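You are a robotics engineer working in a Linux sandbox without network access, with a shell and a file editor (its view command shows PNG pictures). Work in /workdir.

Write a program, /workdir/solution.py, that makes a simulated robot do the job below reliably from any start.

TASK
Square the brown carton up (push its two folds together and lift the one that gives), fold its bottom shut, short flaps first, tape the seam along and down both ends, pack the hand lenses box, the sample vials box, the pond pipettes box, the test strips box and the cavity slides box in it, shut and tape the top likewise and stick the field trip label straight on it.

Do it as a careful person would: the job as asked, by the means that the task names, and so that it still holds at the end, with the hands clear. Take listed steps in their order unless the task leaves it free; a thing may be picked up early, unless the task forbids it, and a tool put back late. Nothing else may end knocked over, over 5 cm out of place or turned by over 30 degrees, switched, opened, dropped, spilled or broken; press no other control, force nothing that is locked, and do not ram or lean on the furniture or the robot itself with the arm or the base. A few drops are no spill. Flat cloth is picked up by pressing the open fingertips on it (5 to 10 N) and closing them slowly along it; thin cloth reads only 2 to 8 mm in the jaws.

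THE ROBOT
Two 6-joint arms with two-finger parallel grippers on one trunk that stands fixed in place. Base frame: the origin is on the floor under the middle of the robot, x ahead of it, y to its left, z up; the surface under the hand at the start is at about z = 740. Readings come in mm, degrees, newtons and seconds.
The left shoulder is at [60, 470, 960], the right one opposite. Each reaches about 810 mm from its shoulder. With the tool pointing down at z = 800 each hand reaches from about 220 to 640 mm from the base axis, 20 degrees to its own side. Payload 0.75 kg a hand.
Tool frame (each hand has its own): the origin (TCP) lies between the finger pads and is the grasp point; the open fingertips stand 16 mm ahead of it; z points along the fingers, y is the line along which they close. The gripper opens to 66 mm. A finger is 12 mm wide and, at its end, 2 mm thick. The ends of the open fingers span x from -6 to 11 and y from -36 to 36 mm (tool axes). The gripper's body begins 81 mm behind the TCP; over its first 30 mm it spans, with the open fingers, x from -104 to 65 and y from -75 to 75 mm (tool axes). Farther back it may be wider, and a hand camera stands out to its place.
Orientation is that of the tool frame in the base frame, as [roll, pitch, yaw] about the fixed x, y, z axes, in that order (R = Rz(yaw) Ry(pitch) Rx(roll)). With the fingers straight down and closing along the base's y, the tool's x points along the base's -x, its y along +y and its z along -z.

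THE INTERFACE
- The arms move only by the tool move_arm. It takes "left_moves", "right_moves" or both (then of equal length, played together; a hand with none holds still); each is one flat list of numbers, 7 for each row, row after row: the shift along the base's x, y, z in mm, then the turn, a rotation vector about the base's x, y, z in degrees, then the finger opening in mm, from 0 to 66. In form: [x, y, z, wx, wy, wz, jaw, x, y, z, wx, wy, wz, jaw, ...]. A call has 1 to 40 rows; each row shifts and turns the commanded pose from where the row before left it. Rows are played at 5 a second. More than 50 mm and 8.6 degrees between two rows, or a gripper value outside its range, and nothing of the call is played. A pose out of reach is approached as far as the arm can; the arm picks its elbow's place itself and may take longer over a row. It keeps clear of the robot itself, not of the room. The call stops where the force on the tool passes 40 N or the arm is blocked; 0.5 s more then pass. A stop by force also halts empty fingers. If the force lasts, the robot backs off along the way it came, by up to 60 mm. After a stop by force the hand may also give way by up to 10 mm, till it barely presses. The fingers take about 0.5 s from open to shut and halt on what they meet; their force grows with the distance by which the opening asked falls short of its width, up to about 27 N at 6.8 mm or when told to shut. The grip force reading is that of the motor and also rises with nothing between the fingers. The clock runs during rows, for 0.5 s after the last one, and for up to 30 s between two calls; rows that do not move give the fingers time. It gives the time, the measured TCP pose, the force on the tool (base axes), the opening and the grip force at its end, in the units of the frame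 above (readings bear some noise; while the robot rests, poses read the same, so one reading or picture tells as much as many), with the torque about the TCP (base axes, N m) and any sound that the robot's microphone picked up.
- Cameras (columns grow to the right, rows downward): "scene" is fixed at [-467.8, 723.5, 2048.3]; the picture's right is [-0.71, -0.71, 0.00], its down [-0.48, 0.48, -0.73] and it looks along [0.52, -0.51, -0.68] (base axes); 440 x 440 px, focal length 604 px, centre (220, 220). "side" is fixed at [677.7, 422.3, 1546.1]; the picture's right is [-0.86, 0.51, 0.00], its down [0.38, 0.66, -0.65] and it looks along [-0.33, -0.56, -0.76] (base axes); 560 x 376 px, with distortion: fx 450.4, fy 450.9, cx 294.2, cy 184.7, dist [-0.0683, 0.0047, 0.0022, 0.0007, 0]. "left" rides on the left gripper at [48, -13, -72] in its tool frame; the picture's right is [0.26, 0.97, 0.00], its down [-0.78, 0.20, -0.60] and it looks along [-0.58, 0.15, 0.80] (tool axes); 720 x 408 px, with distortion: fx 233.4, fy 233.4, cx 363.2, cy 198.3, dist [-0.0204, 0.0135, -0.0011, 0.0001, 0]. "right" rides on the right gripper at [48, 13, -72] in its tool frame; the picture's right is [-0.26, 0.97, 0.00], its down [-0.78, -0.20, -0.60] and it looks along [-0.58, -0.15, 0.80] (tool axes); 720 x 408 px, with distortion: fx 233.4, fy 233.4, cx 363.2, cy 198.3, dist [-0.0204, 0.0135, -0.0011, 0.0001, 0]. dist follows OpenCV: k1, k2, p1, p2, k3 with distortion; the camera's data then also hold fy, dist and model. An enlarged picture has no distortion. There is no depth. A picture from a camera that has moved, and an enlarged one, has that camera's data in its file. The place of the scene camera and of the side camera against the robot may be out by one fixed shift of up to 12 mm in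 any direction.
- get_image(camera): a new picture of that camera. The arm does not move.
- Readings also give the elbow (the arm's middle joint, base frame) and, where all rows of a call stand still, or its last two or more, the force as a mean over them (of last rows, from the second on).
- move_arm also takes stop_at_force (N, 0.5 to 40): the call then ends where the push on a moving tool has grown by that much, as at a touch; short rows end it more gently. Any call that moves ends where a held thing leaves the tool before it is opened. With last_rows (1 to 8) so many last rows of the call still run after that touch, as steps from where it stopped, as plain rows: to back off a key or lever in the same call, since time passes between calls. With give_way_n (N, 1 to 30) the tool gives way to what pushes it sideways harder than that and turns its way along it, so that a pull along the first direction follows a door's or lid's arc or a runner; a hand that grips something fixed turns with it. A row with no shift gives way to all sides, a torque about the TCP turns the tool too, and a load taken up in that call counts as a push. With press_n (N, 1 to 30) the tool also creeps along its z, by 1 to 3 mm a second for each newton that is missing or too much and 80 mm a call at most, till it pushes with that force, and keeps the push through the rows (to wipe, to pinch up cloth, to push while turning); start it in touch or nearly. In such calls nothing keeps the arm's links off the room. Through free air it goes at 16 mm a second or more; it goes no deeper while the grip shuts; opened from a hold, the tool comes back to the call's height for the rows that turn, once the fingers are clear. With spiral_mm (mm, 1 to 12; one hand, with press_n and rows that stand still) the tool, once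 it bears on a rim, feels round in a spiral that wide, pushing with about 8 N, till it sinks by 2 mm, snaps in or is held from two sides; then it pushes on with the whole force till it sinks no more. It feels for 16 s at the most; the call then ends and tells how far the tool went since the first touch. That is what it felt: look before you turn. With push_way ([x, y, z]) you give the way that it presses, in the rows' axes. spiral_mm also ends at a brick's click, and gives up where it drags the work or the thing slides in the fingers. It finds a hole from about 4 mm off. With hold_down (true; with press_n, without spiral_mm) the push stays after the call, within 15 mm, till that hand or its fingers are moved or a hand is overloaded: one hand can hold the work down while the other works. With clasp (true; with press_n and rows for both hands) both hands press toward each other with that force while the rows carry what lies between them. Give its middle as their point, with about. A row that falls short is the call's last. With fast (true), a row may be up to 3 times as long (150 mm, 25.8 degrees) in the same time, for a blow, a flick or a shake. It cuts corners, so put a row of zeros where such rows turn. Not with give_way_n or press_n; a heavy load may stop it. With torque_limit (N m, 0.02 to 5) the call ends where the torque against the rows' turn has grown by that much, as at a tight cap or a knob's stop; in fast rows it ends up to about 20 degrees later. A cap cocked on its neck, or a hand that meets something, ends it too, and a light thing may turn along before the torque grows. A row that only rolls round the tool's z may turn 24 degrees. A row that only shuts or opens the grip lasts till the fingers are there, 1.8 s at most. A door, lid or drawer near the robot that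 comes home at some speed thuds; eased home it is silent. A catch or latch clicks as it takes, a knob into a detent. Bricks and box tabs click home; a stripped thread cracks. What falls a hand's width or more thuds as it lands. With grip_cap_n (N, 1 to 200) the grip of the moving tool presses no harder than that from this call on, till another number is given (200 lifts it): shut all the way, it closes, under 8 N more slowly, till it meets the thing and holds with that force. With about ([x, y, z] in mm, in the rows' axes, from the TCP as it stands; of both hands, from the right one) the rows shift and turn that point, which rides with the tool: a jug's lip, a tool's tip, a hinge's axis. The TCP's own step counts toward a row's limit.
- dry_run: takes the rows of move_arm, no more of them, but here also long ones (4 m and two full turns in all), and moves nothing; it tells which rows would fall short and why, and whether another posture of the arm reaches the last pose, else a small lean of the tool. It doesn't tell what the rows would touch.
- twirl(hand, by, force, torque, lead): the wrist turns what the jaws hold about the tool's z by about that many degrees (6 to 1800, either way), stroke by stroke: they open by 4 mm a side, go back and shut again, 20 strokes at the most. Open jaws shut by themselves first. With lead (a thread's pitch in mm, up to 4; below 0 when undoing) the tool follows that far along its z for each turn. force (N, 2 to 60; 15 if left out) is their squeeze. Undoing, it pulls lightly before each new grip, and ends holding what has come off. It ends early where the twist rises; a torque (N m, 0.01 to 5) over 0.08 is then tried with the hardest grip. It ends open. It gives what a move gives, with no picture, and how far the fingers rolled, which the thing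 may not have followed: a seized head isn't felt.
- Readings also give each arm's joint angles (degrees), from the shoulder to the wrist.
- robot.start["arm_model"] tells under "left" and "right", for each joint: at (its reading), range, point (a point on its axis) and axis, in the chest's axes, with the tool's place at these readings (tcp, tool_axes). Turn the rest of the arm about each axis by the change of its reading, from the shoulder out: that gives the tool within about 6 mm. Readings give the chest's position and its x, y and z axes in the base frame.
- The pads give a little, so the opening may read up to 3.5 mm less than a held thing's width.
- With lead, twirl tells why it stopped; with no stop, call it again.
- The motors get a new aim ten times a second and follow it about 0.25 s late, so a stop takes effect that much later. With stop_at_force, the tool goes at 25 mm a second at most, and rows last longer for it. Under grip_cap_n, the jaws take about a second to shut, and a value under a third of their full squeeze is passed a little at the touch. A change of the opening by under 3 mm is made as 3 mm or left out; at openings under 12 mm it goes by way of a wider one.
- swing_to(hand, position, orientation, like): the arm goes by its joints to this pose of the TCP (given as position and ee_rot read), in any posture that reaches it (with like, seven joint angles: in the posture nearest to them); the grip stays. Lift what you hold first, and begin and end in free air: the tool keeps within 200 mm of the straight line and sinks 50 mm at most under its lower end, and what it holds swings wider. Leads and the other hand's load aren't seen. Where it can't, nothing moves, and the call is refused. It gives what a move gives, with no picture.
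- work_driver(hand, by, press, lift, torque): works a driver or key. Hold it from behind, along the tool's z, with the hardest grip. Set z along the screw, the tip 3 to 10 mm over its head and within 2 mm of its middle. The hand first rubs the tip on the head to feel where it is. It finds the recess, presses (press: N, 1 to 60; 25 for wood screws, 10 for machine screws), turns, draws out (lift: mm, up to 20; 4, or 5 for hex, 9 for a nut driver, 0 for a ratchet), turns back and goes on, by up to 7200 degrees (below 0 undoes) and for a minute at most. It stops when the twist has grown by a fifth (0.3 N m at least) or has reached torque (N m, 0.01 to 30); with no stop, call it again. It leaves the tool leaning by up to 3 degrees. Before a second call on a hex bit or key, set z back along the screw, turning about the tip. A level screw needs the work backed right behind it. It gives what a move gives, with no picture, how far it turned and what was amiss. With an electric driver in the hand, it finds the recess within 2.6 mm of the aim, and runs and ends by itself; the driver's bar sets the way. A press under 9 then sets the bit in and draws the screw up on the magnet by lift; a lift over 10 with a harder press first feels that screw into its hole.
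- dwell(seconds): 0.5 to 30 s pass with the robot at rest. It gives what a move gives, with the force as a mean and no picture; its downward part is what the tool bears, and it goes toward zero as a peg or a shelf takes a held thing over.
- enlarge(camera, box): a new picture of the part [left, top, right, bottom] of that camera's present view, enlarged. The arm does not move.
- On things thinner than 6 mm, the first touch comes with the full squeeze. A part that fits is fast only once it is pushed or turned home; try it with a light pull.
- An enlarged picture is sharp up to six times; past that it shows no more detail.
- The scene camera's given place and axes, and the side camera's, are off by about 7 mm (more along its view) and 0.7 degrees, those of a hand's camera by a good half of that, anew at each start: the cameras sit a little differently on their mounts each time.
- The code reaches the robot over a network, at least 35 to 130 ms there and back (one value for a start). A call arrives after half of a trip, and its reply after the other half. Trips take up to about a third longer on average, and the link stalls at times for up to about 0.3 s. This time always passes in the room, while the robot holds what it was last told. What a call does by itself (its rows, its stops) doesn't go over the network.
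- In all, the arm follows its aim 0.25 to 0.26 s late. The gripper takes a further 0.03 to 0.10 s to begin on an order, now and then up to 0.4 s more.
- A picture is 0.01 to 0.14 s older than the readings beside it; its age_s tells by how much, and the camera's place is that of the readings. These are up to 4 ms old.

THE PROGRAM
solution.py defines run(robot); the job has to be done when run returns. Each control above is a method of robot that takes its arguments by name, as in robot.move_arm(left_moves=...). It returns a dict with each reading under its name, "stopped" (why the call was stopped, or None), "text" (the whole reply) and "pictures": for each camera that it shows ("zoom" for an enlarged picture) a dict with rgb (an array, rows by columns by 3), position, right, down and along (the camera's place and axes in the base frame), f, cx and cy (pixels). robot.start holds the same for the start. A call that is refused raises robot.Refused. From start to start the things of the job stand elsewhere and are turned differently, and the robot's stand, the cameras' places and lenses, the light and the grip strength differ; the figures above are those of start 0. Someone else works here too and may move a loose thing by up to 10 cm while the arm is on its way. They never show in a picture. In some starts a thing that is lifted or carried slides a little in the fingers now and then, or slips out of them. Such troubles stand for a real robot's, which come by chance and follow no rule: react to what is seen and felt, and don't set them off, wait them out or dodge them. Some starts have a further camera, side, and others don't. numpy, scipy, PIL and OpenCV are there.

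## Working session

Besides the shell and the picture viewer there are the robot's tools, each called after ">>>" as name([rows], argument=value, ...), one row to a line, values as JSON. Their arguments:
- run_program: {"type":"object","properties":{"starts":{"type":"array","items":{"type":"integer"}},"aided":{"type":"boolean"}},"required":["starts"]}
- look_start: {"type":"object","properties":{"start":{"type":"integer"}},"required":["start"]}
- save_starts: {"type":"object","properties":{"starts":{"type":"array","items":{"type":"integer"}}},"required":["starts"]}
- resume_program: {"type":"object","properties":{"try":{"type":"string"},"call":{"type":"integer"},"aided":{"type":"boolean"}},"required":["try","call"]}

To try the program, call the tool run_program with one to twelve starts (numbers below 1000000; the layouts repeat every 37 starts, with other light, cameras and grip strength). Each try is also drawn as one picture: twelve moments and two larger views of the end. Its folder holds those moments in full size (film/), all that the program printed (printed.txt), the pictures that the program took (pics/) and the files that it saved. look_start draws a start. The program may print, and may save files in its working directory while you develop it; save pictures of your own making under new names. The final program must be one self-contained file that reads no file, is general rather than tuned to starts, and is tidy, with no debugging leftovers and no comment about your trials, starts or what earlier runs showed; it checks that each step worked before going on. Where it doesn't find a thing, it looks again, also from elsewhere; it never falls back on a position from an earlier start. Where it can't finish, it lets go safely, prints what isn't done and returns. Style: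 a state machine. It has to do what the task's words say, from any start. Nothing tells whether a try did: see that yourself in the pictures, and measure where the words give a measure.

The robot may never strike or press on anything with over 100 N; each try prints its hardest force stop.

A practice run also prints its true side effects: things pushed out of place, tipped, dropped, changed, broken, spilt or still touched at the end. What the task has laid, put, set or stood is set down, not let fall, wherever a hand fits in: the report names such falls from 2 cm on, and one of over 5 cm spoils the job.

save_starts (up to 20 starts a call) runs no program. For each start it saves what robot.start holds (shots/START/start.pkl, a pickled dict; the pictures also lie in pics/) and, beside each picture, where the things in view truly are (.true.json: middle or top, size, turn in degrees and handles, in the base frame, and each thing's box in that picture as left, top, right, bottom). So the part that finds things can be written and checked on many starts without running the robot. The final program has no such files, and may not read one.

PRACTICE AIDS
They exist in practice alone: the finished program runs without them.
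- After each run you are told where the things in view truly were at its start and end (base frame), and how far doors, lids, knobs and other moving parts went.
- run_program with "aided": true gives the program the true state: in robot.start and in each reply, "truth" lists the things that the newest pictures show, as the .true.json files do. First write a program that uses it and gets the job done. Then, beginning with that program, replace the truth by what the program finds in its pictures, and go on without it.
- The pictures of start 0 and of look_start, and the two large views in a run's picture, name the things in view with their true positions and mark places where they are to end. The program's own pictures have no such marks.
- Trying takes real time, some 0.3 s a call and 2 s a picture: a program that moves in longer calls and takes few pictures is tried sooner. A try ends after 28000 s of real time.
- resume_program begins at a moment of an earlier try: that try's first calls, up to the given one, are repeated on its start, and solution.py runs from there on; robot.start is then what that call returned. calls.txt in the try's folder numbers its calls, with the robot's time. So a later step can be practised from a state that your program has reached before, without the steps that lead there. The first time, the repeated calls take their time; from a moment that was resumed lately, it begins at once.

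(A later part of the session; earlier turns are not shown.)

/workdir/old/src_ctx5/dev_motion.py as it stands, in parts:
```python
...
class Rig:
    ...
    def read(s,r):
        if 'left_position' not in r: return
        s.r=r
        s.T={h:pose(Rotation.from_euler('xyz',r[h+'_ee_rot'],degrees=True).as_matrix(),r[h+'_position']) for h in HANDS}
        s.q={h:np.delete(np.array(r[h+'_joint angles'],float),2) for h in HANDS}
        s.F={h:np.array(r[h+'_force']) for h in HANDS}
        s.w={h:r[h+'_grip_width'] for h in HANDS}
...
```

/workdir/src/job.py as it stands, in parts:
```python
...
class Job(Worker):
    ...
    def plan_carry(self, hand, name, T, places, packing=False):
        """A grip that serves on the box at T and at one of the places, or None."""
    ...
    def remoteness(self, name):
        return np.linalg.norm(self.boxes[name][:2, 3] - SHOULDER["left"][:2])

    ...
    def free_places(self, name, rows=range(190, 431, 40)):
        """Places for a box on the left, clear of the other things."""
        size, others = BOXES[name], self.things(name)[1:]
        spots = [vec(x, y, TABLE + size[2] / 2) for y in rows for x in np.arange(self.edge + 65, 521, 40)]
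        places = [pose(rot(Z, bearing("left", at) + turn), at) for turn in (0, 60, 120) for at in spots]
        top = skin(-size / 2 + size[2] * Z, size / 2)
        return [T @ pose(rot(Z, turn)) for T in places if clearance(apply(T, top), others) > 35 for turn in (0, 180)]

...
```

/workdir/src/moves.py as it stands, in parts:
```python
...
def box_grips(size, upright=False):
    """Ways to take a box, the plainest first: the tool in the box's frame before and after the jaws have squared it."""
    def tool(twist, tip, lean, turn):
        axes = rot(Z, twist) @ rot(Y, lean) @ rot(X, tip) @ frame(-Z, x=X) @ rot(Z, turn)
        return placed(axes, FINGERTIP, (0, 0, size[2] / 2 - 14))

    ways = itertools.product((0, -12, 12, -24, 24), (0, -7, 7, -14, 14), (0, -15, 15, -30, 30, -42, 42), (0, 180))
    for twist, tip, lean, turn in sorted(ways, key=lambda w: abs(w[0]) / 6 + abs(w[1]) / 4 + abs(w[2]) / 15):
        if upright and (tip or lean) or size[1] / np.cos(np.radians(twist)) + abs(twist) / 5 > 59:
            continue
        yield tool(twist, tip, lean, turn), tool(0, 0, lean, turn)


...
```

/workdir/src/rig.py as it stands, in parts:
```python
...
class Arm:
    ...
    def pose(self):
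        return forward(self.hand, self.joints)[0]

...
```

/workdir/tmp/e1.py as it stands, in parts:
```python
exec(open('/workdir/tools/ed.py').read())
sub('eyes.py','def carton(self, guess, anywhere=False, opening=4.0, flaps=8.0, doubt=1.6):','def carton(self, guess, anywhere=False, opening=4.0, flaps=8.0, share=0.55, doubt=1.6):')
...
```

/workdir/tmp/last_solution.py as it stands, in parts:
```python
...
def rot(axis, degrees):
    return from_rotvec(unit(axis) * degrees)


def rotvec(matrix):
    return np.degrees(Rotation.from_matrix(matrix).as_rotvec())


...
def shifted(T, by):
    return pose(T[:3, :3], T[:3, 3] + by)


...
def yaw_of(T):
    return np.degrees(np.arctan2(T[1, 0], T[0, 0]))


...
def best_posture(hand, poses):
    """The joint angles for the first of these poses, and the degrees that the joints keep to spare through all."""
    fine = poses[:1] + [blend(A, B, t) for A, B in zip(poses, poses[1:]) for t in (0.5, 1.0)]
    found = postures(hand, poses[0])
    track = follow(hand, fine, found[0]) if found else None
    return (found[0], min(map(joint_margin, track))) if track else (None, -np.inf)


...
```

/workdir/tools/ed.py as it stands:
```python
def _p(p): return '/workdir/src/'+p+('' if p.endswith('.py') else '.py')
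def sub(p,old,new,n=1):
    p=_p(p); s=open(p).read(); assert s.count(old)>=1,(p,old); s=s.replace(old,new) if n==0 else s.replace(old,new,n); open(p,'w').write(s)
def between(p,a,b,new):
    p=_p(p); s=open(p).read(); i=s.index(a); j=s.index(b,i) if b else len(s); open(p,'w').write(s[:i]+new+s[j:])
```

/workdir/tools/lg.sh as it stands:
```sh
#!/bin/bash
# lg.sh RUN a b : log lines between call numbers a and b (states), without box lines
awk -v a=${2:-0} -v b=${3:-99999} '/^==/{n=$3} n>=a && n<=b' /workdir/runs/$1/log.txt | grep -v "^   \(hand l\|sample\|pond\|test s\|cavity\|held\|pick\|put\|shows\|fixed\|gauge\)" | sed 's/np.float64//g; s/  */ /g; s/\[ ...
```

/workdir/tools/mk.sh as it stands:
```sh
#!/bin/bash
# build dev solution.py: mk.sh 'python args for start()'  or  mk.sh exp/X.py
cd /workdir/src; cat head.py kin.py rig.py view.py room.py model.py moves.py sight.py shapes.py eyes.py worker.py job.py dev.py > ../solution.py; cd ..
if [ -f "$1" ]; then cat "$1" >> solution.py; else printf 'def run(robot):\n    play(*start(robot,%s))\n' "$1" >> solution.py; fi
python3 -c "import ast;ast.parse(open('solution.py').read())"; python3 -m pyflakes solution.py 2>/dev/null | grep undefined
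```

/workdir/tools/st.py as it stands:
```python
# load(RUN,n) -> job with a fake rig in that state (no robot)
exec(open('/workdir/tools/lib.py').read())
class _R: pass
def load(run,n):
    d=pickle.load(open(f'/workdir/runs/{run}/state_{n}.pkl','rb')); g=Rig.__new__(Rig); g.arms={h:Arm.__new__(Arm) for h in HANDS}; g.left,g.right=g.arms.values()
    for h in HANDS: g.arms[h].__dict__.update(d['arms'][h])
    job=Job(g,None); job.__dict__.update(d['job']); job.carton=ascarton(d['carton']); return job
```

```bash
cd /workdir && python3 tmp/r5.py 2>&1 | cut -c1-150; W=170 tools/lg.sh 108_start16 76 131 | grep -i "pond\|TROUBLE" | head -20; W=170 tools/lg.sh 101_start16 60 140 | grep -i "pond\|TROUBLE" | head
```

```text
0 hand l [578.  86.] r645 a-66 rR760 (0, -7, 30) None
2 hand l [535.  -9.] r675 a-82 rR662 None (0, 0, -30)
4 cavity [492.  39.] r610 a74 rR668 (0, 7, 0) (0, 0, 30)
11 sample [528.  55.] r625 a-86 rR703 (0, -14, 0) (0, 0, -42)
13 cavity [538.  14.] r661 a-55 rR680 (0, 7, -30) (0, 0, 42)
16 pond p [648.  90.] r700 a79 rR812 None None
17 cavity [572.  91.] r637 a73 rR760 (0, -14, 0) None
22 sample [544.  71.] r627 a-85 rR726 (0, -14, 0) (0, 0, -42)
22 pond p [551. -41.] r709 a55 rR652 (-12, -14, -42) (0, 0, -30)
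28 sample [558. -19.] r698 a-78 rR672 None (0, 0, -30)
31 cavity [640. 183.] r647 a80 rR873 (0, 14, 15) None
35 pond p [527.  25.] r645 a59 rR681 (0, -7, -15) (0, 0, -42)
!! TROUBLE clear_site 130 no hand gets at the pond pipettes box
!! TROUBLE take_stock 84 a move fell short: row 1 (row 1: the arm can't take that pose from this posture; short by 0.0 mm and 3.0 degrees)
```

```bash
cd /workdir && cat > tmp/e.py <<'E'
exec(open('/workdir/tools/ed.py').read())
sub('moves','''    ways = itertools.product((0, -12, 12, -24, 24), (0, -7, 7, -14, 14), (0, -15, 15, -30, 30, -42, 42), (0, 180))
''','''    twists, tips, leans = (np.union1d(a, np.negative(a)) for a in ((0, 12, 24, 32, 38), (0, 7, 14), (0, 15, 30, 42, 50)))
    ways = itertools.product(twists, tips, leans, (0, 180))
''')
E
python3 tmp/e.py; cat > tmp/c5.py <<'E'
exec(open('/workdir/tools/st.py').read())
job=load('108_start16',77); import time
for n,T in job.boxes.items(): print(n,T[:3,3],yaw_of(T),job.remoteness(n))
name='pond pipettes'; t=time.time()
for dx in (0,10,20,30):
  for dyaw in (0,10):
    T=shifted(job.boxes[name],dx*X)@pose(rot(Z,dyaw)); p=job.plan_carry('left',name,T,job.free_places(name))
    print(dx,dyaw,p and (rotvec(p[0][:3,:3]@p[1][:3,:3].T),p[0][:3,2]*100,best_posture('left',[T@p[0]])),round(time.time()-t,1))
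E
python3 tmp/c5.py
```

```text
hand lenses [450.8  65.4 756. ] 73.43006091001024 562.4828628736431
sample vials [401.8 191.5 757. ] -101.9401770793763 440.86615059883076
pond pipettes [645.3  91.3 754. ] -134.3038663954742 697.0754624454607
test strips [329.8 131.1 753. ] -48.98917085197826 433.1336146108889
cavity slides [525.2 150.8 751. ] 174.5303382047701 564.1263192697895
0 0 (array([ 11.9,  -3.4, -38.9]), array([-28.3,  46.2, -84. ]), (array([  37.2,   66.9,   40.5,  -18.9,   43.7, -122.6]), np.float64(3.1013767351520443))) 0.2
0 10 (array([ 10.1,  -3.5, -47.3]), array([-36.3,  59. , -72.1]), (array([ 40.1,  65.6,  47.1, -43. ,  38.1,  80.2]), np.float64(4.3597977890512))) 0.4
10 0 (array([ 10.2,  -2.9, -41.3]), array([-42.2,  54.9, -72.1]), (array([ 38.7,  66.2,  45.9, -39.4,  35.3,  73.1]), np.float64(3.7640241054079837))) 0.6
10 10 None 0.8
20 0 (array([ 10.1,  -3.5, -47.3]), array([-36.3,  59. , -72.1]), (array([ 36.7,  66.5,  45.4, -33. ,  31.1,  61.9]), np.float64(3.5026736065761384))) 1.0
20 10 None 1.2
30 0 None 1.5
30 10 None 1.7
```

```bash
cd /workdir && tools/mk.sh "'108_start16',38,box=1,halt=3,stop='drag_carton'"; true
```

```text
(no output)
```

>>> resume_program(try="108_start16", call=38, aided=true)

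```text
start 16: the program ran to its end; ended at 210 s after 159 calls; force stops 0; side effects: none; picture: runs/115_start16/film.png
truly, at the start (base frame, mm): brown carton middle [469.0, -143.0, 743.0], turned -76.0 degrees; hand lenses box middle [455.0, 65.0, 756.0], turned 73.0 degrees; brown carton inside top [431.0, -153.0, 815.0], turned -76.0 degrees; sample vials box middle [407.0, 191.0, 757.0], turned -102.0 degrees; pond pipettes box middle [648.0, 90.0, 754.0], turned -134.0 degrees; test strips box middle [357.0, 71.0, 753.0], turned -47.0 degrees; cavity slides box middle [529.0, 150.0, 751.0], turned 174.0 degrees; field trip label middle [663.0, -109.0, 815.0], turned -89.0 degrees; brown carton back bottom flap middle [425.0, -299.0, 752.0], turned to 0.0 degrees (shut 90.0, open 0.0); brown carton front bottom flap middle [390.0, -164.0, 743.0], turned to 0.0 degrees (shut 90.0, open 0.0); brown carton back wall middle [504.0, -279.0, 752.0], turned to 178.0 degrees (shut 90.0, open 0.0); brown carton left bottom flap middle [385.0, -129.0, 750.0], turned to 0.0 degrees (shut 90.0, open 0.0); brown carton right bottom flap middle [438.0, -332.0, 746.0], turned to -0.0 degrees (shut 90.0, open 0.0); brown carton left wall middle [460.0, -109.0, 750.0], turned to 2.0 degrees (shut 90.0, open 0.0); brown carton right wall middle [513.0, -313.0, 746.0], turned to 2.0 degrees (shut 90.0, open 0.0); brown carton back top flap middle [583.0, -259.0, 752.0], turned to 0.0 degrees (shut 90.0, open 0.0)
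truly, at the end (base frame, mm): brown carton middle [469.0, -143.0, 743.0], turned -76.0 degrees; hand lenses box middle [338.0, 310.0, 756.0], turned 150.0 degrees; brown carton inside top [431.0, -153.0, 815.0], turned -76.0 degrees; sample vials box middle [407.0, 191.0, 757.0], turned -102.0 degrees; pond pipettes box middle [460.0, 389.0, 754.0], turned 54.0 degrees; test strips box middle [499.0, 270.0, 753.0], turned -25.0 degrees; cavity slides box middle [529.0, 150.0, 751.0], turned 174.0 degrees; field trip label middle [663.0, -109.0, 815.0], turned -89.0 degrees; red tape gun middle [528.0, -518.0, 769.0], turned 11.0 degrees; brown carton right bottom flap middle [438.0, -332.0, 746.0], turned to -0.0 degrees (shut 90.0, open 0.0); brown carton back bottom flap middle [425.0, -299.0, 752.0], turned to 0.0 degrees (shut 90.0, open 0.0); brown carton right wall middle [513.0, -313.0, 746.0], turned to 2.0 degrees (shut 90.0, open 0.0); brown carton back wall middle [504.0, -279.0, 752.0], turned to 178.0 degrees (shut 90.0, open 0.0)
truly, parts that move: brown carton back bottom flap turns from 90 (shut) to 0 (open) degrees: 0 at the start, 0 to 0 on the way, 0 at the end; brown carton front bottom flap turns from 90 (shut) to 0 (open) degrees: 0 at the start, 0 to 0 on the way, 0 at the end; brown carton back wall turns from 90 (shut) to 0 (open) degrees: 178 at the start, 178 to 178 on the way, 178 at the end; brown carton left bottom flap turns from 90 (shut) to 0 (open) degrees: 0 at the start, 0 to 0 on the way, 0 at the end; brown carton right bottom flap turns from 90 (shut) to 0 (open) degrees: -0 at the start, -0 to -0 on the way, -0 at the end; brown carton left wall turns from 90 (shut) to 0 (open) degrees: 2 at the start, 2 to 2 on the way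, 2 at the end; brown carton right wall turns from 90 (shut) to 0 (open) degrees: 2 at the start, 2 to 2 on the way, 2 at the end; brown carton back top flap turns from 90 (shut) to 0 (open) degrees: 0 at the start, 0 to 0 on the way, 0 at the end
clear_site: the test strips box is not in the jaws
clear_site: the pond pipettes box is not in the jaws
```

```bash
cd /workdir && cut -c1-200 runs/115*/log.txt
```

```text
== clear_site 38 t0
   test strips  #42 Lscsi 127 0.95 d0.8 [352.4  70.5 753.  -47.2] | err [ 0.1 -1.4  0.  -0. ] 
   BOX 45 w 66.0 e [ 0.4  0.9 21.7] F [ 0.7 -1.6  4. ] q [53.7 41.5 79.6 -0.2 59.   6.3] in tool [58.9 21.7 37.5] -49.12 0
   pick test strips [ 0.1  1.3 -1.6]
   BOX 48 w 66.0 e [ 0.1  1.3 -1.6] F [ 0.7 -0.5  3.6] q [53.7 43.9 80.1 -0.2 56.1  6.2] in tool [64.2 24.3 14.2] -49.12 0
!! TROUBLE clear_site 49 the test strips box is not in the jaws
   PEEK 50 Bb=0 Bw=178 Fb=0 Ft=0 Lb=0 Lt=0 Lw=2
== take_stock 50 t0
   C #59 LRscsi 433 0.92 d0.8 ly [ 482.1 -210.3  -75.6    2.4] [0 0 0 0] | err [1.  0.2 0.2 0.4] [0 0 0 0] 
   C #65 LRscsi 549 0.90 d0.6 ly [ 483.4 -210.2  -75.8    2.3] [0 0 0 0] | err [ 2.5  0.3 -0.   0.3] [0 0 0 0] 
   hand lenses  #70 Lscsi 99 0.91 d0.9 [451.   65.4 756.   73.4] | err [ 0.6 -0.3  0.   0.5] 
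   sample vials #73 Lscsi 120 0.90 d0.8 [ 401.9  191.8  757.  -102. ] | err [-0.7 -0.   0.   0.1] 
   pond pipette #76 Lscsi 103 0.92 d1.5 [ 645.2   91.2  754.  -134.3] | err [ 1.8  0.9  0.  -0.2] 
   test strips  #79 Lscsi 124 0.98 d0.9 [329.7 130.9 753.  -49. ] | err [-0.7 -1.1  0.   0.1] 
   cavity slide #82 Lscsi 73 1.00 d1.0 [525.2 150.9 751.  174.7] | err [0.7 0.4 0.  0.9] 
== clear_site 82 t0
   test strips  #86 Lscsi 114 0.99 d0.8 [330.6 130.6 753.  -49. ] | err [ 0.1 -1.4  0.   0.1] 
   BOX 90 w 66.0 e [-0.1  0.3 20. ] F [ 1.1 -0.7  1.5] q [51.4 32.2 98.   0.1 50.   2.4] in tool [ 5.7  0.7 35.5] -49.12 0
   pick test strips [-0.4  1.  -1.2]
   BOX 93 w 66.0 e [-0.4  1.  -1.2] F [ 0.  -1.1  3.7] q [51.3 34.8 98.4  0.1 47.   2.3] in tool [ 5.   0.5 14.3] -49.12 0
   held #97 L 33 0.69 d2.3 [ 0.9  0.1  0.6 -0.   0.7  0. ] | true [ 1.1 -0.3  2. ] 0
   put test strips [-0.1  0.9 -0.8]
   test strips  #105 Lscsi 100 0.96 d0.8 [494.  270.7 753.  -24.8] | err [-0.8  0.1  0.   0.3] 
   hand lenses  #109 Lscsi 91 0.92 d0.8 [450.6  66.5 756.   73.5] | err [0.2 0.8 0.  0.6] 
   BOX 113 w 66.0 e [-0.7 -0.1 20.9] F [ 1.7 -1.5  2.9] q [ 46.4  54.2  53.7   0.   72.1 -60.1] in tool [ 4.4  0.6 39.4] 72.88 0
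   pick hand lenses [0.3 0.1 0.1]
   BOX 116 w 66.0 e [0.3 0.1 0.1] F [ 1.8 -0.7  3.8] q [ 46.3  56.3  53.7   0.1  70.1 -60.2] in tool [ 4.  -0.3 18.6] 72.88 0
   held #120 L 68 0.85 d1.4 [-0.9 -0.2  4.2  0.  -0.2  0. ] | true [-1.9 -0.4  2.9] 0
   put hand lenses [-0.6  1.1  0.5]
   hand lenses  #128 Lscsi 143 0.95 d0.8 [333.4 311.5 756.  149.8] | err [-0.4  0.6  0.  -0.1] 
   pond pipette #132 Lscsi 126 0.86 d0.9 [ 644.6   90.7  754.  -134.4] | err [ 1.2  0.4  0.  -0.3] 
   BOX 135 w 66.0 e [-0.7  1.1 21.3] F [-1.7  1.2  4.3] q [  37.3   64.2   41.8  -18.8   45.2 -123. ] in tool [-6.6 -3.  34.3] -134.12 0
   pick pond pipettes [ 2.5 -3.7  4.3]
   BOX 139 w 66.0 e [ 2.5 -3.7  4.3] F [ 4.2 -2.3  5.9] q [  37.4   66.8   40.3  -19.3   42.9 -121.6] in tool [ 0.7 -3.7 18.3] -134.12 1
!! TROUBLE clear_site 140 the pond pipettes box is not in the jaws
   PEEK 141 Bt=0 Bw=178 Fb=0 Ft=0 Lb=0 Lt=0 Lw=2 Rt=-0
== take_stock 141 t0
142 t153 l p[632.1  84.1 772.8] e[ 0.4 -7.5  7.5] F[-10.   8.   0.] w65.6  left hand out of reach, approached as far as the arm can=row 1 (row 1: the arm is stretched; short by 0.0 mm and 3.0 degrees)
   C #151 LRscsi 420 0.93 d0.9 ly [ 482.4 -211.9  -75.5    2.3] [0 0 0 0] | err [ 1.3 -1.4  0.3  0.3] [0 0 0 0] 
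   C #157 LRscsi 551 0.89 d0.6 ly [ 483.2 -210.4  -75.7    2.3] [0 0 0 0] | err [ 2.2  0.  -0.   0.3] [0 0 0 0] 
   hand lenses  #162 Lscsi 107 0.96 d0.8 [333.6 311.  756.  149.6] | err [-0.2  0.   0.  -0.3] 
   sample vials #165 Lscsi 120 0.90 d0.8 [ 401.9  192.   757.  -102.1] | err [-0.7  0.2  0.  -0. ] 
   pond pipette #168 Lscsi 101 0.95 d1.5 [ 652.8   94.7  754.  -163.9] | err [1.4 1.5 0.  0.2] 
   test strips  #171 Lscsi 97 0.92 d1.0 [494.  270.2 753.  -25. ] | err [-0.8 -0.4  0.   0.2] 
   cavity slide #174 Lscsi 73 1.00 d1.0 [525.4 151.1 751.  174.7] | err [0.9 0.5 0.  0.9] 
== clear_site 174 t0
   pond pipette #178 Lscsi 143 0.97 d1.1 [ 653.    94.1  754.  -164.1] | err [1.6 0.8 0.  0.1] 
   BOX 182 w 65.6 e [-0.4 -1.9 22. ] F [-12.8   9.8   4.4] q [ 39.2  63.7  46.5 -39.1  38.3  73.8] in tool [20.3  5.1 31.6] -164.12 0
   pick pond pipettes [ 0.1  0.6 -0.2]
   BOX 185 w 65.6 e [ 0.1  0.6 -0.2] F [-11.3   9.6   5.1] q [ 39.1  66.2  46.  -41.2  37.   76.6] in tool [ 6.4 -1.4 15.2] -164.12 0
   held #189 L 43 0.61 d1.3 [-0.4  0.9  2.1  0.   1.4  0. ] | true [ 0.4 -0.6  0.8] 8
   put pond pipettes [ 0.3 -0.1  0.2]
   pond pipette #196 Lscsi 44 1.00 d1.4 [455.2 391.3 754.   53.6] | err [-0.8  1.6  0.  -0.3] 
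== drag_carton 197 t210
```

```bash
cd /workdir && cat tools/fakes.sh; time tools/fakes.sh 2>&1 | grep -v "job is done" | cut -c1-160 | tail -20; tools/mk.sh "halt=8,peek=1"; true
```

```text
#!/bin/bash
cd /workdir; A=(${@:-$(seq 0 36)}); n=$((${#A[@]}/2))
(python3 tools/fake.py ${A[@]:0:$n} > tmp/f1.txt 2>&1 & python3 tools/fake.py ${A[@]:$n} > tmp/f2.txt 2>&1; wait); cat tmp/f1.txt tmp/f2.txt | grep -E "^[0-9 ]|Error" | cut -c1-170; cat tmp/f1.txt tmp/f2.txt | grep -c "job is done"
37
real	2m12.808s
user	4m17.607s
sys	0m0.087s
```

```bash
cd /workdir && tail -3 solution.py
```

```text
    except Stop: pass
def run(robot):
    play(*start(robot,halt=8,peek=1))
```

>>> run_program(starts=[0,2,22,28,31,35], aided=true)

```text
start 0: the program ran to its end; ended at 1209 s after 859 calls; force stops 0; side effects: none; picture: runs/116_start0/film.png
truly, at the start (base frame, mm): brown carton middle [408.0, -200.0, 743.0], turned -93.0 degrees; hand lenses box middle [578.0, 86.0, 756.0], turned 77.0 degrees; brown carton inside top [368.0, -198.0, 815.0], turned -93.0 degrees; sample vials box middle [413.0, 18.0, 757.0], turned 75.0 degrees; pond pipettes box middle [253.0, 156.0, 754.0], turned 160.0 degrees; test strips box middle [377.0, 168.0, 753.0], turned 95.0 degrees; cavity slides box middle [273.0, 33.0, 751.0], turned 64.0 degrees; field trip label middle [548.0, -128.0, 815.0], turned -90.0 degrees; brown carton back wall middle [401.0, -340.0, 752.0], turned to 178.0 degrees (shut 90.0, open 0.0); brown carton back top flap middle [482.0, -344.0, 752.0], turned to 0.0 degrees (shut 90.0, open 0.0); brown carton front top flap middle [489.0, -204.0, 743.0], turned to 0.0 degrees (shut 90.0, open 0.0); brown carton left wall middle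 [410.0, -165.0, 750.0], turned to 2.0 degrees (shut 90.0, open 0.0); brown carton left top flap middle [487.0, -169.0, 750.0], turned to 0.0 degrees (shut 90.0, open 0.0); brown carton back bottom flap middle [319.0, -336.0, 752.0], turned to 0.0 degrees (shut 90.0, open 0.0); brown carton front bottom flap middle [327.0, -196.0, 743.0], turned to 0.0 degrees (shut 90.0, open 0.0); brown carton left bottom flap middle [332.0, -161.0, 750.0], turned to 0.0 degrees (shut 90.0, open 0.0)
truly, at the end (base frame, mm): brown carton middle [425.0, -146.0, 789.0], turned -94.0 degrees; hand lenses box middle [359.0, -107.0, 764.0], turned 176.0 degrees; brown carton inside top [353.0, -141.0, 749.0], turned -94.0 degrees; sample vials box middle [353.0, -176.0, 765.0], turned 177.0 degrees; pond pipettes box middle [351.0, -141.0, 796.0], turned 172.0 degrees; test strips box middle [344.0, -93.0, 794.0], turned 176.0 degrees; cavity slides box middle [336.0, -196.0, 794.0], turned 176.0 degrees; field trip label middle [385.0, -146.0, 837.0], turned -4.0 degrees; red tape gun middle [436.0, -591.0, 769.0], turned 19.0 degrees; brown carton right top flap middle [347.0, -215.0, 831.0], turned to 89.8 degrees (shut 90.0, open 0.0); brown carton right wall middle [346.0, -251.0, 789.0], turned to 87.3 degrees (shut 90.0, open 0.0); brown carton back top flap middle [317.0, -145.0, 834.0], turned to 90.1 degrees (shut 90.0, open 0.0); brown carton front top flap middle [389.0, -143.0, 835.0], turned to 90.0 degrees (shut 90.0, open 0.0)
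truly, parts that move: brown carton back wall turns from 90 (shut) to 0 (open) degrees: 178 at the start, 45 to 178 on the way, 92.7 at the end; brown carton back top flap turns from 90 (shut) to 0 (open) degrees: 0 at the start, -56.4 to 90.3 on the way, 90.1 at the end; brown carton front top flap turns from 90 (shut) to 0 (open) degrees: 0 at the start, -92.1 to 90 on the way, 90 at the end; brown carton left wall turns from 90 (shut) to 0 (open) degrees: 2 at the start, 2 to 135 on the way, 87.3 at the end; brown carton left top flap turns from 90 (shut) to 0 (open) degrees: 0 at the start, -55.1 to 108.9 on the way, 89.8 at the end; brown carton back bottom flap turns from 90 (shut) to 0 (open) degrees: 0 at the start, -6.5 to 90 on the way, 90 at the end; brown carton front bottom flap turns from 90 (shut) to 0 (open) degrees: 0 at the start, -6.1 to 90.4 on the way, 90 at the end; brown carton left bottom flap turns from 90 (shut) to 0 (open) degrees: 0 at the start, 0 to 103.4 on the way, 89.7 at the end
clear_site: the pond pipettes box is not in the jaws
The job is done.

start 2: the program ran to its end; ended at 1932 s after 1286 calls; force stops 0; side effects: none; picture: runs/116_start2/film.png
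truly, at the start (base frame, mm): brown carton middle [264.0, -189.0, 743.0], turned -91.0 degrees; hand lenses box middle [535.0, -9.0, 756.0], turned 53.0 degrees; brown carton inside top [224.0, -188.0, 815.0], turned -91.0 degrees; sample vials box middle [540.0, 93.0, 757.0], turned -178.0 degrees; pond pipettes box middle [365.0, 237.0, 754.0], turned -177.0 degrees; test strips box middle [292.0, 42.0, 753.0], turned -160.0 degrees; cavity slides box middle [390.0, 66.0, 751.0], turned 79.0 degrees; field trip label middle [581.0, -153.0, 815.0], turned -95.0 degrees; brown carton back top flap middle [343.0, -329.0, 752.0], turned to 0.0 degrees (shut 90.0, open 0.0); brown carton right top flap middle [339.0, -365.0, 746.0], turned to -0.0 degrees (shut 90.0, open 0.0); brown carton back wall middle [262.0, -328.0, 752.0], turned to 178.0 degrees (shut 90.0, open 0.0); brown carton right wall middle [262.0, -364.0, 746.0], turned to 2.0 degrees (shut 90.0, open 0.0); brown carton front top flap middle [345.0, -190.0, 743.0], turned to 0.0 degrees (shut 90.0, open 0.0); brown carton left top flap middle [342.0, -154.0, 750.0], turned to 0.0 degrees (shut 90.0, open 0.0); red tape gun middle [435.0, -603.0, 769.0], turned 5.0 degrees; carton leaflet middle [717.0, -459.0, 873.0], turned -90.0 degrees
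truly, at the end (base frame, mm): brown carton middle [417.0, -149.0, 789.0], turned -98.0 degrees; hand lenses box middle [350.0, -101.0, 765.0], turned 173.0 degrees; brown carton inside top [345.0, -140.0, 749.0], turned -98.0 degrees; sample vials box middle [341.0, -174.0, 765.0], turned 174.0 degrees; pond pipettes box middle [342.0, -140.0, 794.0], turned 173.0 degrees; test strips box middle [336.0, -86.0, 794.0], turned 173.0 degrees; cavity slides box middle [322.0, -192.0, 794.0], turned 174.0 degrees; field trip label middle [378.0, -147.0, 836.0], turned -8.0 degrees; red tape gun middle [446.0, -614.0, 769.0], turned 6.0 degrees; brown carton right top flap middle [334.0, -213.0, 831.0], turned to 89.9 degrees (shut 90.0, open 0.0); brown carton right wall middle [331.0, -249.0, 789.0], turned to 87.3 degrees (shut 90.0, open 0.0); brown carton back top flap middle [309.0, -141.0, 834.0], turned to 90.2 degrees (shut 90.0, open 0.0); brown carton front top flap middle [381.0, -145.0, 834.0], turned to 90.3 degrees (shut 90.0, open 0.0)
truly, parts that move: brown carton back top flap turns from 90 (shut) to 0 (open) degrees: 0 at the start, -74.5 to 91 on the way, 90.2 at the end; brown carton right top flap turns from 90 (shut) to 0 (open) degrees: -0 at the start, -78.4 to 110.4 on the way, 89.9 at the end; brown carton back wall turns from 90 (shut) to 0 (open) degrees: 178 at the start, 45 to 178 on the way, 92.7 at the end; brown carton right wall turns from 90 (shut) to 0 (open) degrees: 2 at the start, 2 to 135 on the way, 87.3 at the end; brown carton front top flap turns from 90 (shut) to 0 (open) degrees: 0 at the start, -97.8 to 90.4 on the way, 90.3 at the end; brown carton left top flap turns from 90 (shut) to 0 (open) degrees: 0 at the start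, -58.3 to 108.9 on the way, 89.9 at the end; brown carton left wall turns from 90 (shut) to 0 (open) degrees: 2 at the start, 2 to 135 on the way, 87.3 at the end; brown carton left bottom flap turns from 90 (shut) to 0 (open) degrees: 0 at the start, -2.7 to 105.5 on the way, 89.7 at the end
survey: the mat is not to be seen
survey: the mat is not to be seen
survey: the mat is not to be seen
survey: the mat is not to be seen
survey: the mat is not to be seen
tape_seam: a move fell short: row 18 (row 18: the arm would meet the robot's body; short by 3.0 mm and 0.0 degrees)
tape_seam: a move fell short: row 18 (row 18: the arm would meet the robot's body; short by 4.0 mm and 0.0 degrees)
The job is done.

start 22: the program ran to its end; ended at 150 s after 105 calls; force stops 1, the hardest at 52 N; side effects: pond droppers is still touched; picture: runs/116_start22/film.png
truly, at the start (base frame, mm): brown carton middle [283.0, -213.0, 743.0], turned -81.0 degrees; hand lenses box middle [444.0, 207.0, 756.0], turned -114.0 degrees; brown carton inside top [244.0, -219.0, 815.0], turned -81.0 degrees; sample vials box middle [544.0, 71.0, 757.0], turned 55.0 degrees; pond pipettes box middle [551.0, -41.0, 754.0], turned 9.0 degrees; test strips box middle [308.0, 209.0, 753.0], turned -145.0 degrees; cavity slides box middle [376.0, 47.0, 751.0], turned -45.0 degrees; field trip label middle [571.0, -150.0, 815.0], turned -95.0 degrees; brown carton back top flap middle [386.0, -338.0, 752.0], turned to 0.0 degrees (shut 90.0, open 0.0); brown carton right top flap middle [388.0, -373.0, 746.0], turned to -0.0 degrees (shut 90.0, open 0.0); brown carton back wall middle [306.0, -351.0, 752.0], turned to 178.0 degrees (shut 90.0, open 0.0); brown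 carton right wall middle [311.0, -386.0, 746.0], turned to 2.0 degrees (shut 90.0, open 0.0); brown carton left top flap middle [354.0, -166.0, 750.0], turned to 0.0 degrees (shut 90.0, open 0.0); brown carton front top flap middle [364.0, -200.0, 743.0], turned to 0.0 degrees (shut 90.0, open 0.0); brown carton back bottom flap middle [225.0, -364.0, 752.0], turned to 0.0 degrees (shut 90.0, open 0.0); carton leaflet middle [663.0, -520.0, 873.0], turned -89.0 degrees
truly, at the end (base frame, mm): brown carton middle [283.0, -213.0, 743.0], turned -81.0 degrees; hand lenses box middle [444.0, 207.0, 756.0], turned -114.0 degrees; brown carton inside top [244.0, -219.0, 815.0], turned -81.0 degrees; sample vials box middle [475.0, 307.0, 757.0], turned 159.0 degrees; pond pipettes box middle [275.0, 429.0, 966.0], turned 176.0 degrees; test strips box middle [308.0, 209.0, 753.0], turned -145.0 degrees; cavity slides box middle [273.0, 312.0, 751.0], turned 143.0 degrees; field trip label middle [571.0, -150.0, 815.0], turned -95.0 degrees; red tape gun middle [386.0, -600.0, 769.0], turned 3.0 degrees; brown carton right wall middle [311.0, -386.0, 746.0], turned to 2.0 degrees (shut 90.0, open 0.0); brown carton right bottom flap middle [235.0, -398.0, 746.0], turned to -0.0 degrees (shut 90.0, open 0.0); brown carton back wall middle [306.0, -351.0, 752.0], turned to 178.0 degrees (shut 90.0, open 0.0); brown carton right top flap middle [388.0, -373.0, 746.0], turned to -0.0 degrees (shut 90.0, open 0.0); brown carton back bottom flap middle [225.0, -364.0, 752.0], turned to 0.0 degrees (shut 90.0, open 0.0); brown carton back top flap middle [386.0, -338.0, 752.0], turned to 0.0 degrees (shut 90.0, open 0.0); carton leaflet middle [663.0, -520.0, 873.0], turned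 -89.0 degrees
truly, parts that move: brown carton back top flap turns from 90 (shut) to 0 (open) degrees: 0 at the start, 0 to 0 on the way, 0 at the end; brown carton right top flap turns from 90 (shut) to 0 (open) degrees: -0 at the start, -0 to -0 on the way, -0 at the end; brown carton back wall turns from 90 (shut) to 0 (open) degrees: 178 at the start, 178 to 178 on the way, 178 at the end; brown carton right wall turns from 90 (shut) to 0 (open) degrees: 2 at the start, 2 to 2 on the way, 2 at the end; brown carton left top flap turns from 90 (shut) to 0 (open) degrees: 0 at the start, 0 to 0 on the way, 0 at the end; brown carton front top flap turns from 90 (shut) to 0 (open) degrees: 0 at the start, 0 to 0 on the way, 0 at the end; brown carton back bottom flap turns from 90 (shut) to 0 (open) degrees: 0 at the start, 0 to 0 on the way, 0 at the end; brown carton left wall turns from 90 (shut) to 0 (open) degrees: 2 at the start, 2 to 2 on the way, 2 at the end
clear_site: a move fell short: stopped in row 5 (left hand): the force on the tool passed its limit at 52 N (the readings are from after the stop); the commanded pose is now the measured one
take_stock: the left arm cannot reach [536. -42. 811.]
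take_stock: the left arm cannot reach [536. -42. 811.]
take_stock: the left arm cannot reach [536. -42. 811.]
take_stock: the left arm cannot reach [536. -42. 811.]
take_stock: the left arm cannot reach [536. -42. 811.]
take_stock: the left arm cannot reach [536. -42. 811.]
give_up: the left arm cannot reach [536. -42. 811.]
Not done: square the carton up, fold the bottom shut, tape the bottom, pack the hand lenses box, pack the sample vials box, pack the pond pipettes box, pack the test strips box, pack the cavity slides box, fold the top shut, tape the top, stick the label on straight

start 28: the program ran to its end; ended at 268 s after 284 calls; force stops 0; side effects: none; picture: runs/116_start28/film.png
truly, at the start (base frame, mm): brown carton middle [382.0, -246.0, 743.0], turned -94.0 degrees; hand lenses box middle [283.0, 63.0, 756.0], turned 154.0 degrees; brown carton inside top [342.0, -244.0, 815.0], turned -94.0 degrees; sample vials box middle [558.0, -19.0, 757.0], turned 58.0 degrees; pond pipettes box middle [432.0, 147.0, 754.0], turned 123.0 degrees; test strips box middle [289.0, -74.0, 754.0], turned -157.0 degrees; cavity slides box middle [406.0, -23.0, 751.0], turned -62.0 degrees; field trip label middle [664.0, -135.0, 815.0], turned -104.0 degrees; brown carton front bottom flap middle [301.0, -241.0, 743.0], turned to 0.0 degrees (shut 90.0, open 0.0); brown carton left wall middle [384.0, -211.0, 750.0], turned to 2.0 degrees (shut 90.0, open 0.0); brown carton left bottom flap middle [307.0, -206.0, 750.0], turned to 0.0 degrees (shut 90.0, open 0.0); brown carton back wall middle [373.0, -386.0, 752.0], turned to 178.0 degrees (shut 90.0, open 0.0); brown carton back bottom flap middle [292.0, -381.0, 752.0], turned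 to 0.0 degrees (shut 90.0, open 0.0); brown carton left top flap middle [461.0, -216.0, 750.0], turned to 0.0 degrees (shut 90.0, open 0.0); brown carton front top flap middle [463.0, -251.0, 743.0], turned to 0.0 degrees (shut 90.0, open 0.0); brown carton right wall middle [371.0, -421.0, 746.0], turned to 2.0 degrees (shut 90.0, open 0.0)
truly, at the end (base frame, mm): brown carton middle [382.0, -246.0, 743.0], turned -94.0 degrees; hand lenses box middle [285.0, 193.0, 756.0], turned 129.0 degrees; brown carton inside top [342.0, -244.0, 815.0], turned -94.0 degrees; sample vials box middle [667.0, 35.0, 757.0], turned 68.0 degrees; pond pipettes box middle [404.0, 193.0, 754.0], turned 141.0 degrees; test strips box middle [485.0, 232.0, 753.0], turned 151.0 degrees; cavity slides box middle [284.0, 314.0, 751.0], turned 145.0 degrees; field trip label middle [664.0, -135.0, 815.0], turned -104.0 degrees; brown carton right bottom flap middle [294.0, -416.0, 746.0], turned to -0.0 degrees (shut 90.0, open 0.0); brown carton right wall middle [371.0, -421.0, 746.0], turned to 2.0 degrees (shut 90.0, open 0.0); brown carton back bottom flap middle [292.0, -381.0, 752.0], turned to 0.0 degrees (shut 90.0, open 0.0); brown carton back wall middle [373.0, -386.0, 752.0], turned to 178.0 degrees (shut 90.0, open 0.0); brown carton back top flap middle [454.0, -391.0, 752.0], turned to 0.0 degrees (shut 90.0, open 0.0); red tape gun middle [476.0, -650.0, 769.0], turned 7.0 degrees; brown carton front bottom flap middle [301.0, -241.0, 743.0], turned to 0.0 degrees (shut 90.0, open 0.0); brown carton left bottom flap middle [307.0, -206.0, 750.0], turned to 0.0 degrees (shut 90.0, open 0.0)
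truly, parts that move: brown carton front bottom flap turns from 90 (shut) to 0 (open) degrees: 0 at the start, 0 to 0 on the way, 0 at the end; brown carton left wall turns from 90 (shut) to 0 (open) degrees: 2 at the start, 2 to 2 on the way, 2 at the end; brown carton left bottom flap turns from 90 (shut) to 0 (open) degrees: 0 at the start, 0 to 0 on the way, 0 at the end; brown carton back wall turns from 90 (shut) to 0 (open) degrees: 178 at the start, 178 to 178 on the way, 178 at the end; brown carton back bottom flap turns from 90 (shut) to 0 (open) degrees: 0 at the start, 0 to 0 on the way, 0 at the end; brown carton left top flap turns from 90 (shut) to 0 (open) degrees: 0 at the start, 0 to 0 on the way, 0 at the end; brown carton front top flap turns from 90 (shut) to 0 (open) degrees: 0 at the start, 0 to 0 on the way, 0 at the end; brown carton right wall turns from 90 (shut) to 0 (open) degrees: 2 at the start, 2 to 2 on the way, 2 at the end
clear_site: the sample vials box is not where it was
clear_site: no hand gets at the sample vials box
clear_site: no hand gets at the sample vials box
clear_site: no hand gets at the sample vials box
clear_site: no hand gets at the sample vials box
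clear_site: no hand gets at the sample vials box
Not done: square the carton up, fold the bottom shut, tape the bottom, pack the hand lenses box, pack the sample vials box, pack the pond pipettes box, pack the test strips box, pack the cavity slides box, fold the top shut, tape the top, stick the label on straight

start 31: the program ran to its end; ended at 1140 s after 818 calls; force stops 0; side effects: none; picture: runs/116_start31/film.png
truly, at the start (base frame, mm): brown carton middle [430.0, -120.0, 743.0], turned -86.0 degrees; hand lenses box middle [326.0, 172.0, 756.0], turned -122.0 degrees; brown carton inside top [390.0, -122.0, 815.0], turned -86.0 degrees; sample vials box middle [479.0, 251.0, 757.0], turned -94.0 degrees; pond pipettes box middle [341.0, 303.0, 754.0], turned -180.0 degrees; test strips box middle [494.0, 135.0, 753.0], turned 140.0 degrees; cavity slides box middle [640.0, 183.0, 751.0], turned -126.0 degrees; field trip label middle [609.0, -54.0, 815.0], turned -87.0 degrees; brown carton left bottom flap middle [350.0, -89.0, 750.0], turned to 0.0 degrees (shut 90.0, open 0.0); brown carton front bottom flap middle [349.0, -125.0, 743.0], turned to 0.0 degrees (shut 90.0, open 0.0); brown carton left wall middle [428.0, -85.0, 750.0], turned to 2.0 degrees (shut 90.0, open 0.0); brown carton back bottom flap middle [358.0, -264.0, 752.0], turned to 0.0 degrees (shut 90.0, open 0.0); brown carton left top flap middle [505.0, -80.0, 750.0], turned to 0.0 degrees (shut 90.0, open 0.0); brown carton front top flap middle [511.0, -115.0, 743.0], turned to 0.0 degrees (shut 90.0, open 0.0); brown carton back wall middle [439.0, -259.0, 752.0], turned to 178.0 degrees (shut 90.0, open 0.0); brown carton back top flap middle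 [520.0, -254.0, 752.0], turned to 0.0 degrees (shut 90.0, open 0.0)
truly, at the end (base frame, mm): brown carton middle [428.0, -153.0, 789.0], turned -98.0 degrees; hand lenses box middle [360.0, -104.0, 765.0], turned 172.0 degrees; brown carton inside top [357.0, -144.0, 749.0], turned -98.0 degrees; sample vials box middle [351.0, -178.0, 765.0], turned 172.0 degrees; pond pipettes box middle [339.0, -141.0, 794.0], turned 172.0 degrees; test strips box middle [347.0, -90.0, 794.0], turned 172.0 degrees; cavity slides box middle [331.0, -198.0, 794.0], turned -8.0 degrees; field trip label middle [388.0, -149.0, 837.0], turned -7.0 degrees; red tape gun middle [482.0, -461.0, 769.0], turned 11.0 degrees; brown carton right top flap middle [346.0, -217.0, 831.0], turned to 90.0 degrees (shut 90.0, open 0.0); brown carton right wall middle [342.0, -253.0, 789.0], turned to 87.8 degrees (shut 90.0, open 0.0); brown carton back top flap middle [320.0, -145.0, 834.0], turned to 90.2 degrees (shut 90.0, open 0.0); brown carton front top flap middle [393.0, -149.0, 834.0], turned to 90.3 degrees (shut 90.0, open 0.0)
truly, parts that move: brown carton left bottom flap turns from 90 (shut) to 0 (open) degrees: 0 at the start, 0 to 106.2 on the way, 89.7 at the end; brown carton front bottom flap turns from 90 (shut) to 0 (open) degrees: 0 at the start, -3.5 to 90.4 on the way, 90 at the end; brown carton left wall turns from 90 (shut) to 0 (open) degrees: 2 at the start, 2 to 135 on the way, 87.8 at the end; brown carton back bottom flap turns from 90 (shut) to 0 (open) degrees: 0 at the start, -11 to 90.3 on the way, 90 at the end; brown carton left top flap turns from 90 (shut) to 0 (open) degrees: 0 at the start, -58.7 to 109.2 on the way, 90 at the end; brown carton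 front top flap turns from 90 (shut) to 0 (open) degrees: 0 at the start, -101 to 90.4 on the way, 90.3 at the end; brown carton back wall turns from 90 (shut) to 0 (open) degrees: 178 at the start, 45 to 178 on the way, 92.2 at the end; brown carton back top flap turns from 90 (shut) to 0 (open) degrees: 0 at the start, -77.2 to 91 on the way, 90.2 at the end
pack_boxes: a move fell short: stopped in row 4 (left hand): the held thing left the tool; the commanded pose is now the measured one
The job is done.

start 35: the program ran to its end; ended at 1993 s after 1446 calls; force stops 0; side effects: none; picture: runs/116_start35/film.png
truly, at the start (base frame, mm): brown carton middle [371.0, -199.0, 743.0], turned -82.0 degrees; hand lenses box middle [399.0, 181.0, 756.0], turned 137.0 degrees; brown carton inside top [331.0, -204.0, 815.0], turned -82.0 degrees; sample vials box middle [381.0, 29.0, 757.0], turned -22.0 degrees; pond pipettes box middle [527.0, 25.0, 754.0], turned 15.0 degrees; test strips box middle [287.0, 149.0, 753.0], turned 126.0 degrees; cavity slides box middle [267.0, 38.0, 751.0], turned -146.0 degrees; field trip label middle [595.0, -118.0, 815.0], turned -74.0 degrees; brown carton back wall middle [389.0, -338.0, 752.0], turned to 178.0 degrees (shut 90.0, open 0.0); brown carton back top flap middle [470.0, -327.0, 752.0], turned to 0.0 degrees (shut 90.0, open 0.0); brown carton right wall middle [394.0, -373.0, 746.0], turned to 2.0 degrees (shut 90.0, open 0.0); brown carton right top flap middle [471.0, -362.0, 746.0], turned to -0.0 degrees (shut 90.0, open 0.0); brown carton front top flap middle [451.0, -188.0, 743.0], turned to 0.0 degrees (shut 90.0, open 0.0); brown carton back bottom flap middle [309.0,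 -349.0, 752.0], turned to 0.0 degrees (shut 90.0, open 0.0); brown carton left wall middle [366.0, -164.0, 750.0], turned to 2.0 degrees (shut 90.0, open 0.0); brown carton left top flap middle [443.0, -154.0, 750.0], turned to 0.0 degrees (shut 90.0, open 0.0)
truly, at the end (base frame, mm): brown carton middle [433.0, -158.0, 789.0], turned -95.0 degrees; hand lenses box middle [364.0, -111.0, 765.0], turned 176.0 degrees; brown carton inside top [362.0, -152.0, 749.0], turned -95.0 degrees; sample vials box middle [355.0, -179.0, 765.0], turned 174.0 degrees; pond pipettes box middle [353.0, -146.0, 794.0], turned 177.0 degrees; test strips box middle [338.0, -98.0, 794.0], turned 167.0 degrees; cavity slides box middle [333.0, -189.0, 794.0], turned 172.0 degrees; field trip label middle [390.0, -157.0, 837.0], turned -5.0 degrees; red tape gun middle [343.0, -630.0, 769.0], turned 12.0 degrees; brown carton right top flap middle [354.0, -226.0, 831.0], turned to 89.9 degrees (shut 90.0, open 0.0); brown carton right wall middle [352.0, -261.0, 789.0], turned to 87.7 degrees (shut 90.0, open 0.0); brown carton back top flap middle [325.0, -155.0, 834.0], turned to 90.2 degrees (shut 90.0, open 0.0); brown carton front top flap middle [398.0, -155.0, 834.0], turned to 90.2 degrees (shut 90.0, open 0.0); brown carton right bottom flap middle [354.0, -226.0, 747.0], turned to 89.7 degrees (shut 90.0, open 0.0)
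truly, parts that move: brown carton back wall turns from 90 (shut) to 0 (open) degrees: 178 at the start, 45 to 178 on the way, 92.3 at the end; brown carton back top flap turns from 90 (shut) to 0 (open) degrees: 0 at the start, -59.4 to 90.4 on the way, 90.2 at the end; brown carton right wall turns from 90 (shut) to 0 (open) degrees: 2 at the start, 2 to 135 on the way, 87.7 at the end; brown carton right top flap turns from 90 (shut) to 0 (open) degrees: -0 at the start, -73.6 to 105.9 on the way, 89.9 at the end; brown carton front top flap turns from 90 (shut) to 0 (open) degrees: 0 at the start, -91 to 90.3 on the way, 90.2 at the end; brown carton back bottom flap turns from 90 (shut) to 0 (open) degrees: 0 at the start, -8.7 to 90.3 on the way, 90 at the end; brown carton left wall turns from 90 (shut) to 0 (open) degrees: 2 at the start, 2 to 135 on the way, 87.7 at the end; brown carton left top flap turns from 90 (shut) to 0 (open) degrees: 0 at the start, -52 to 109.4 on the way, 89.9 at the end
drag_carton: the flat carton does not follow the hand
fold_near_flap: the near flap does not lie over the short ones
check_tape: there is no tape on the left wall, the right wall, the seam
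check_tape: there is no tape on the left wall, the right wall
check_tape: there is no tape on the right wall
The job is done.
```

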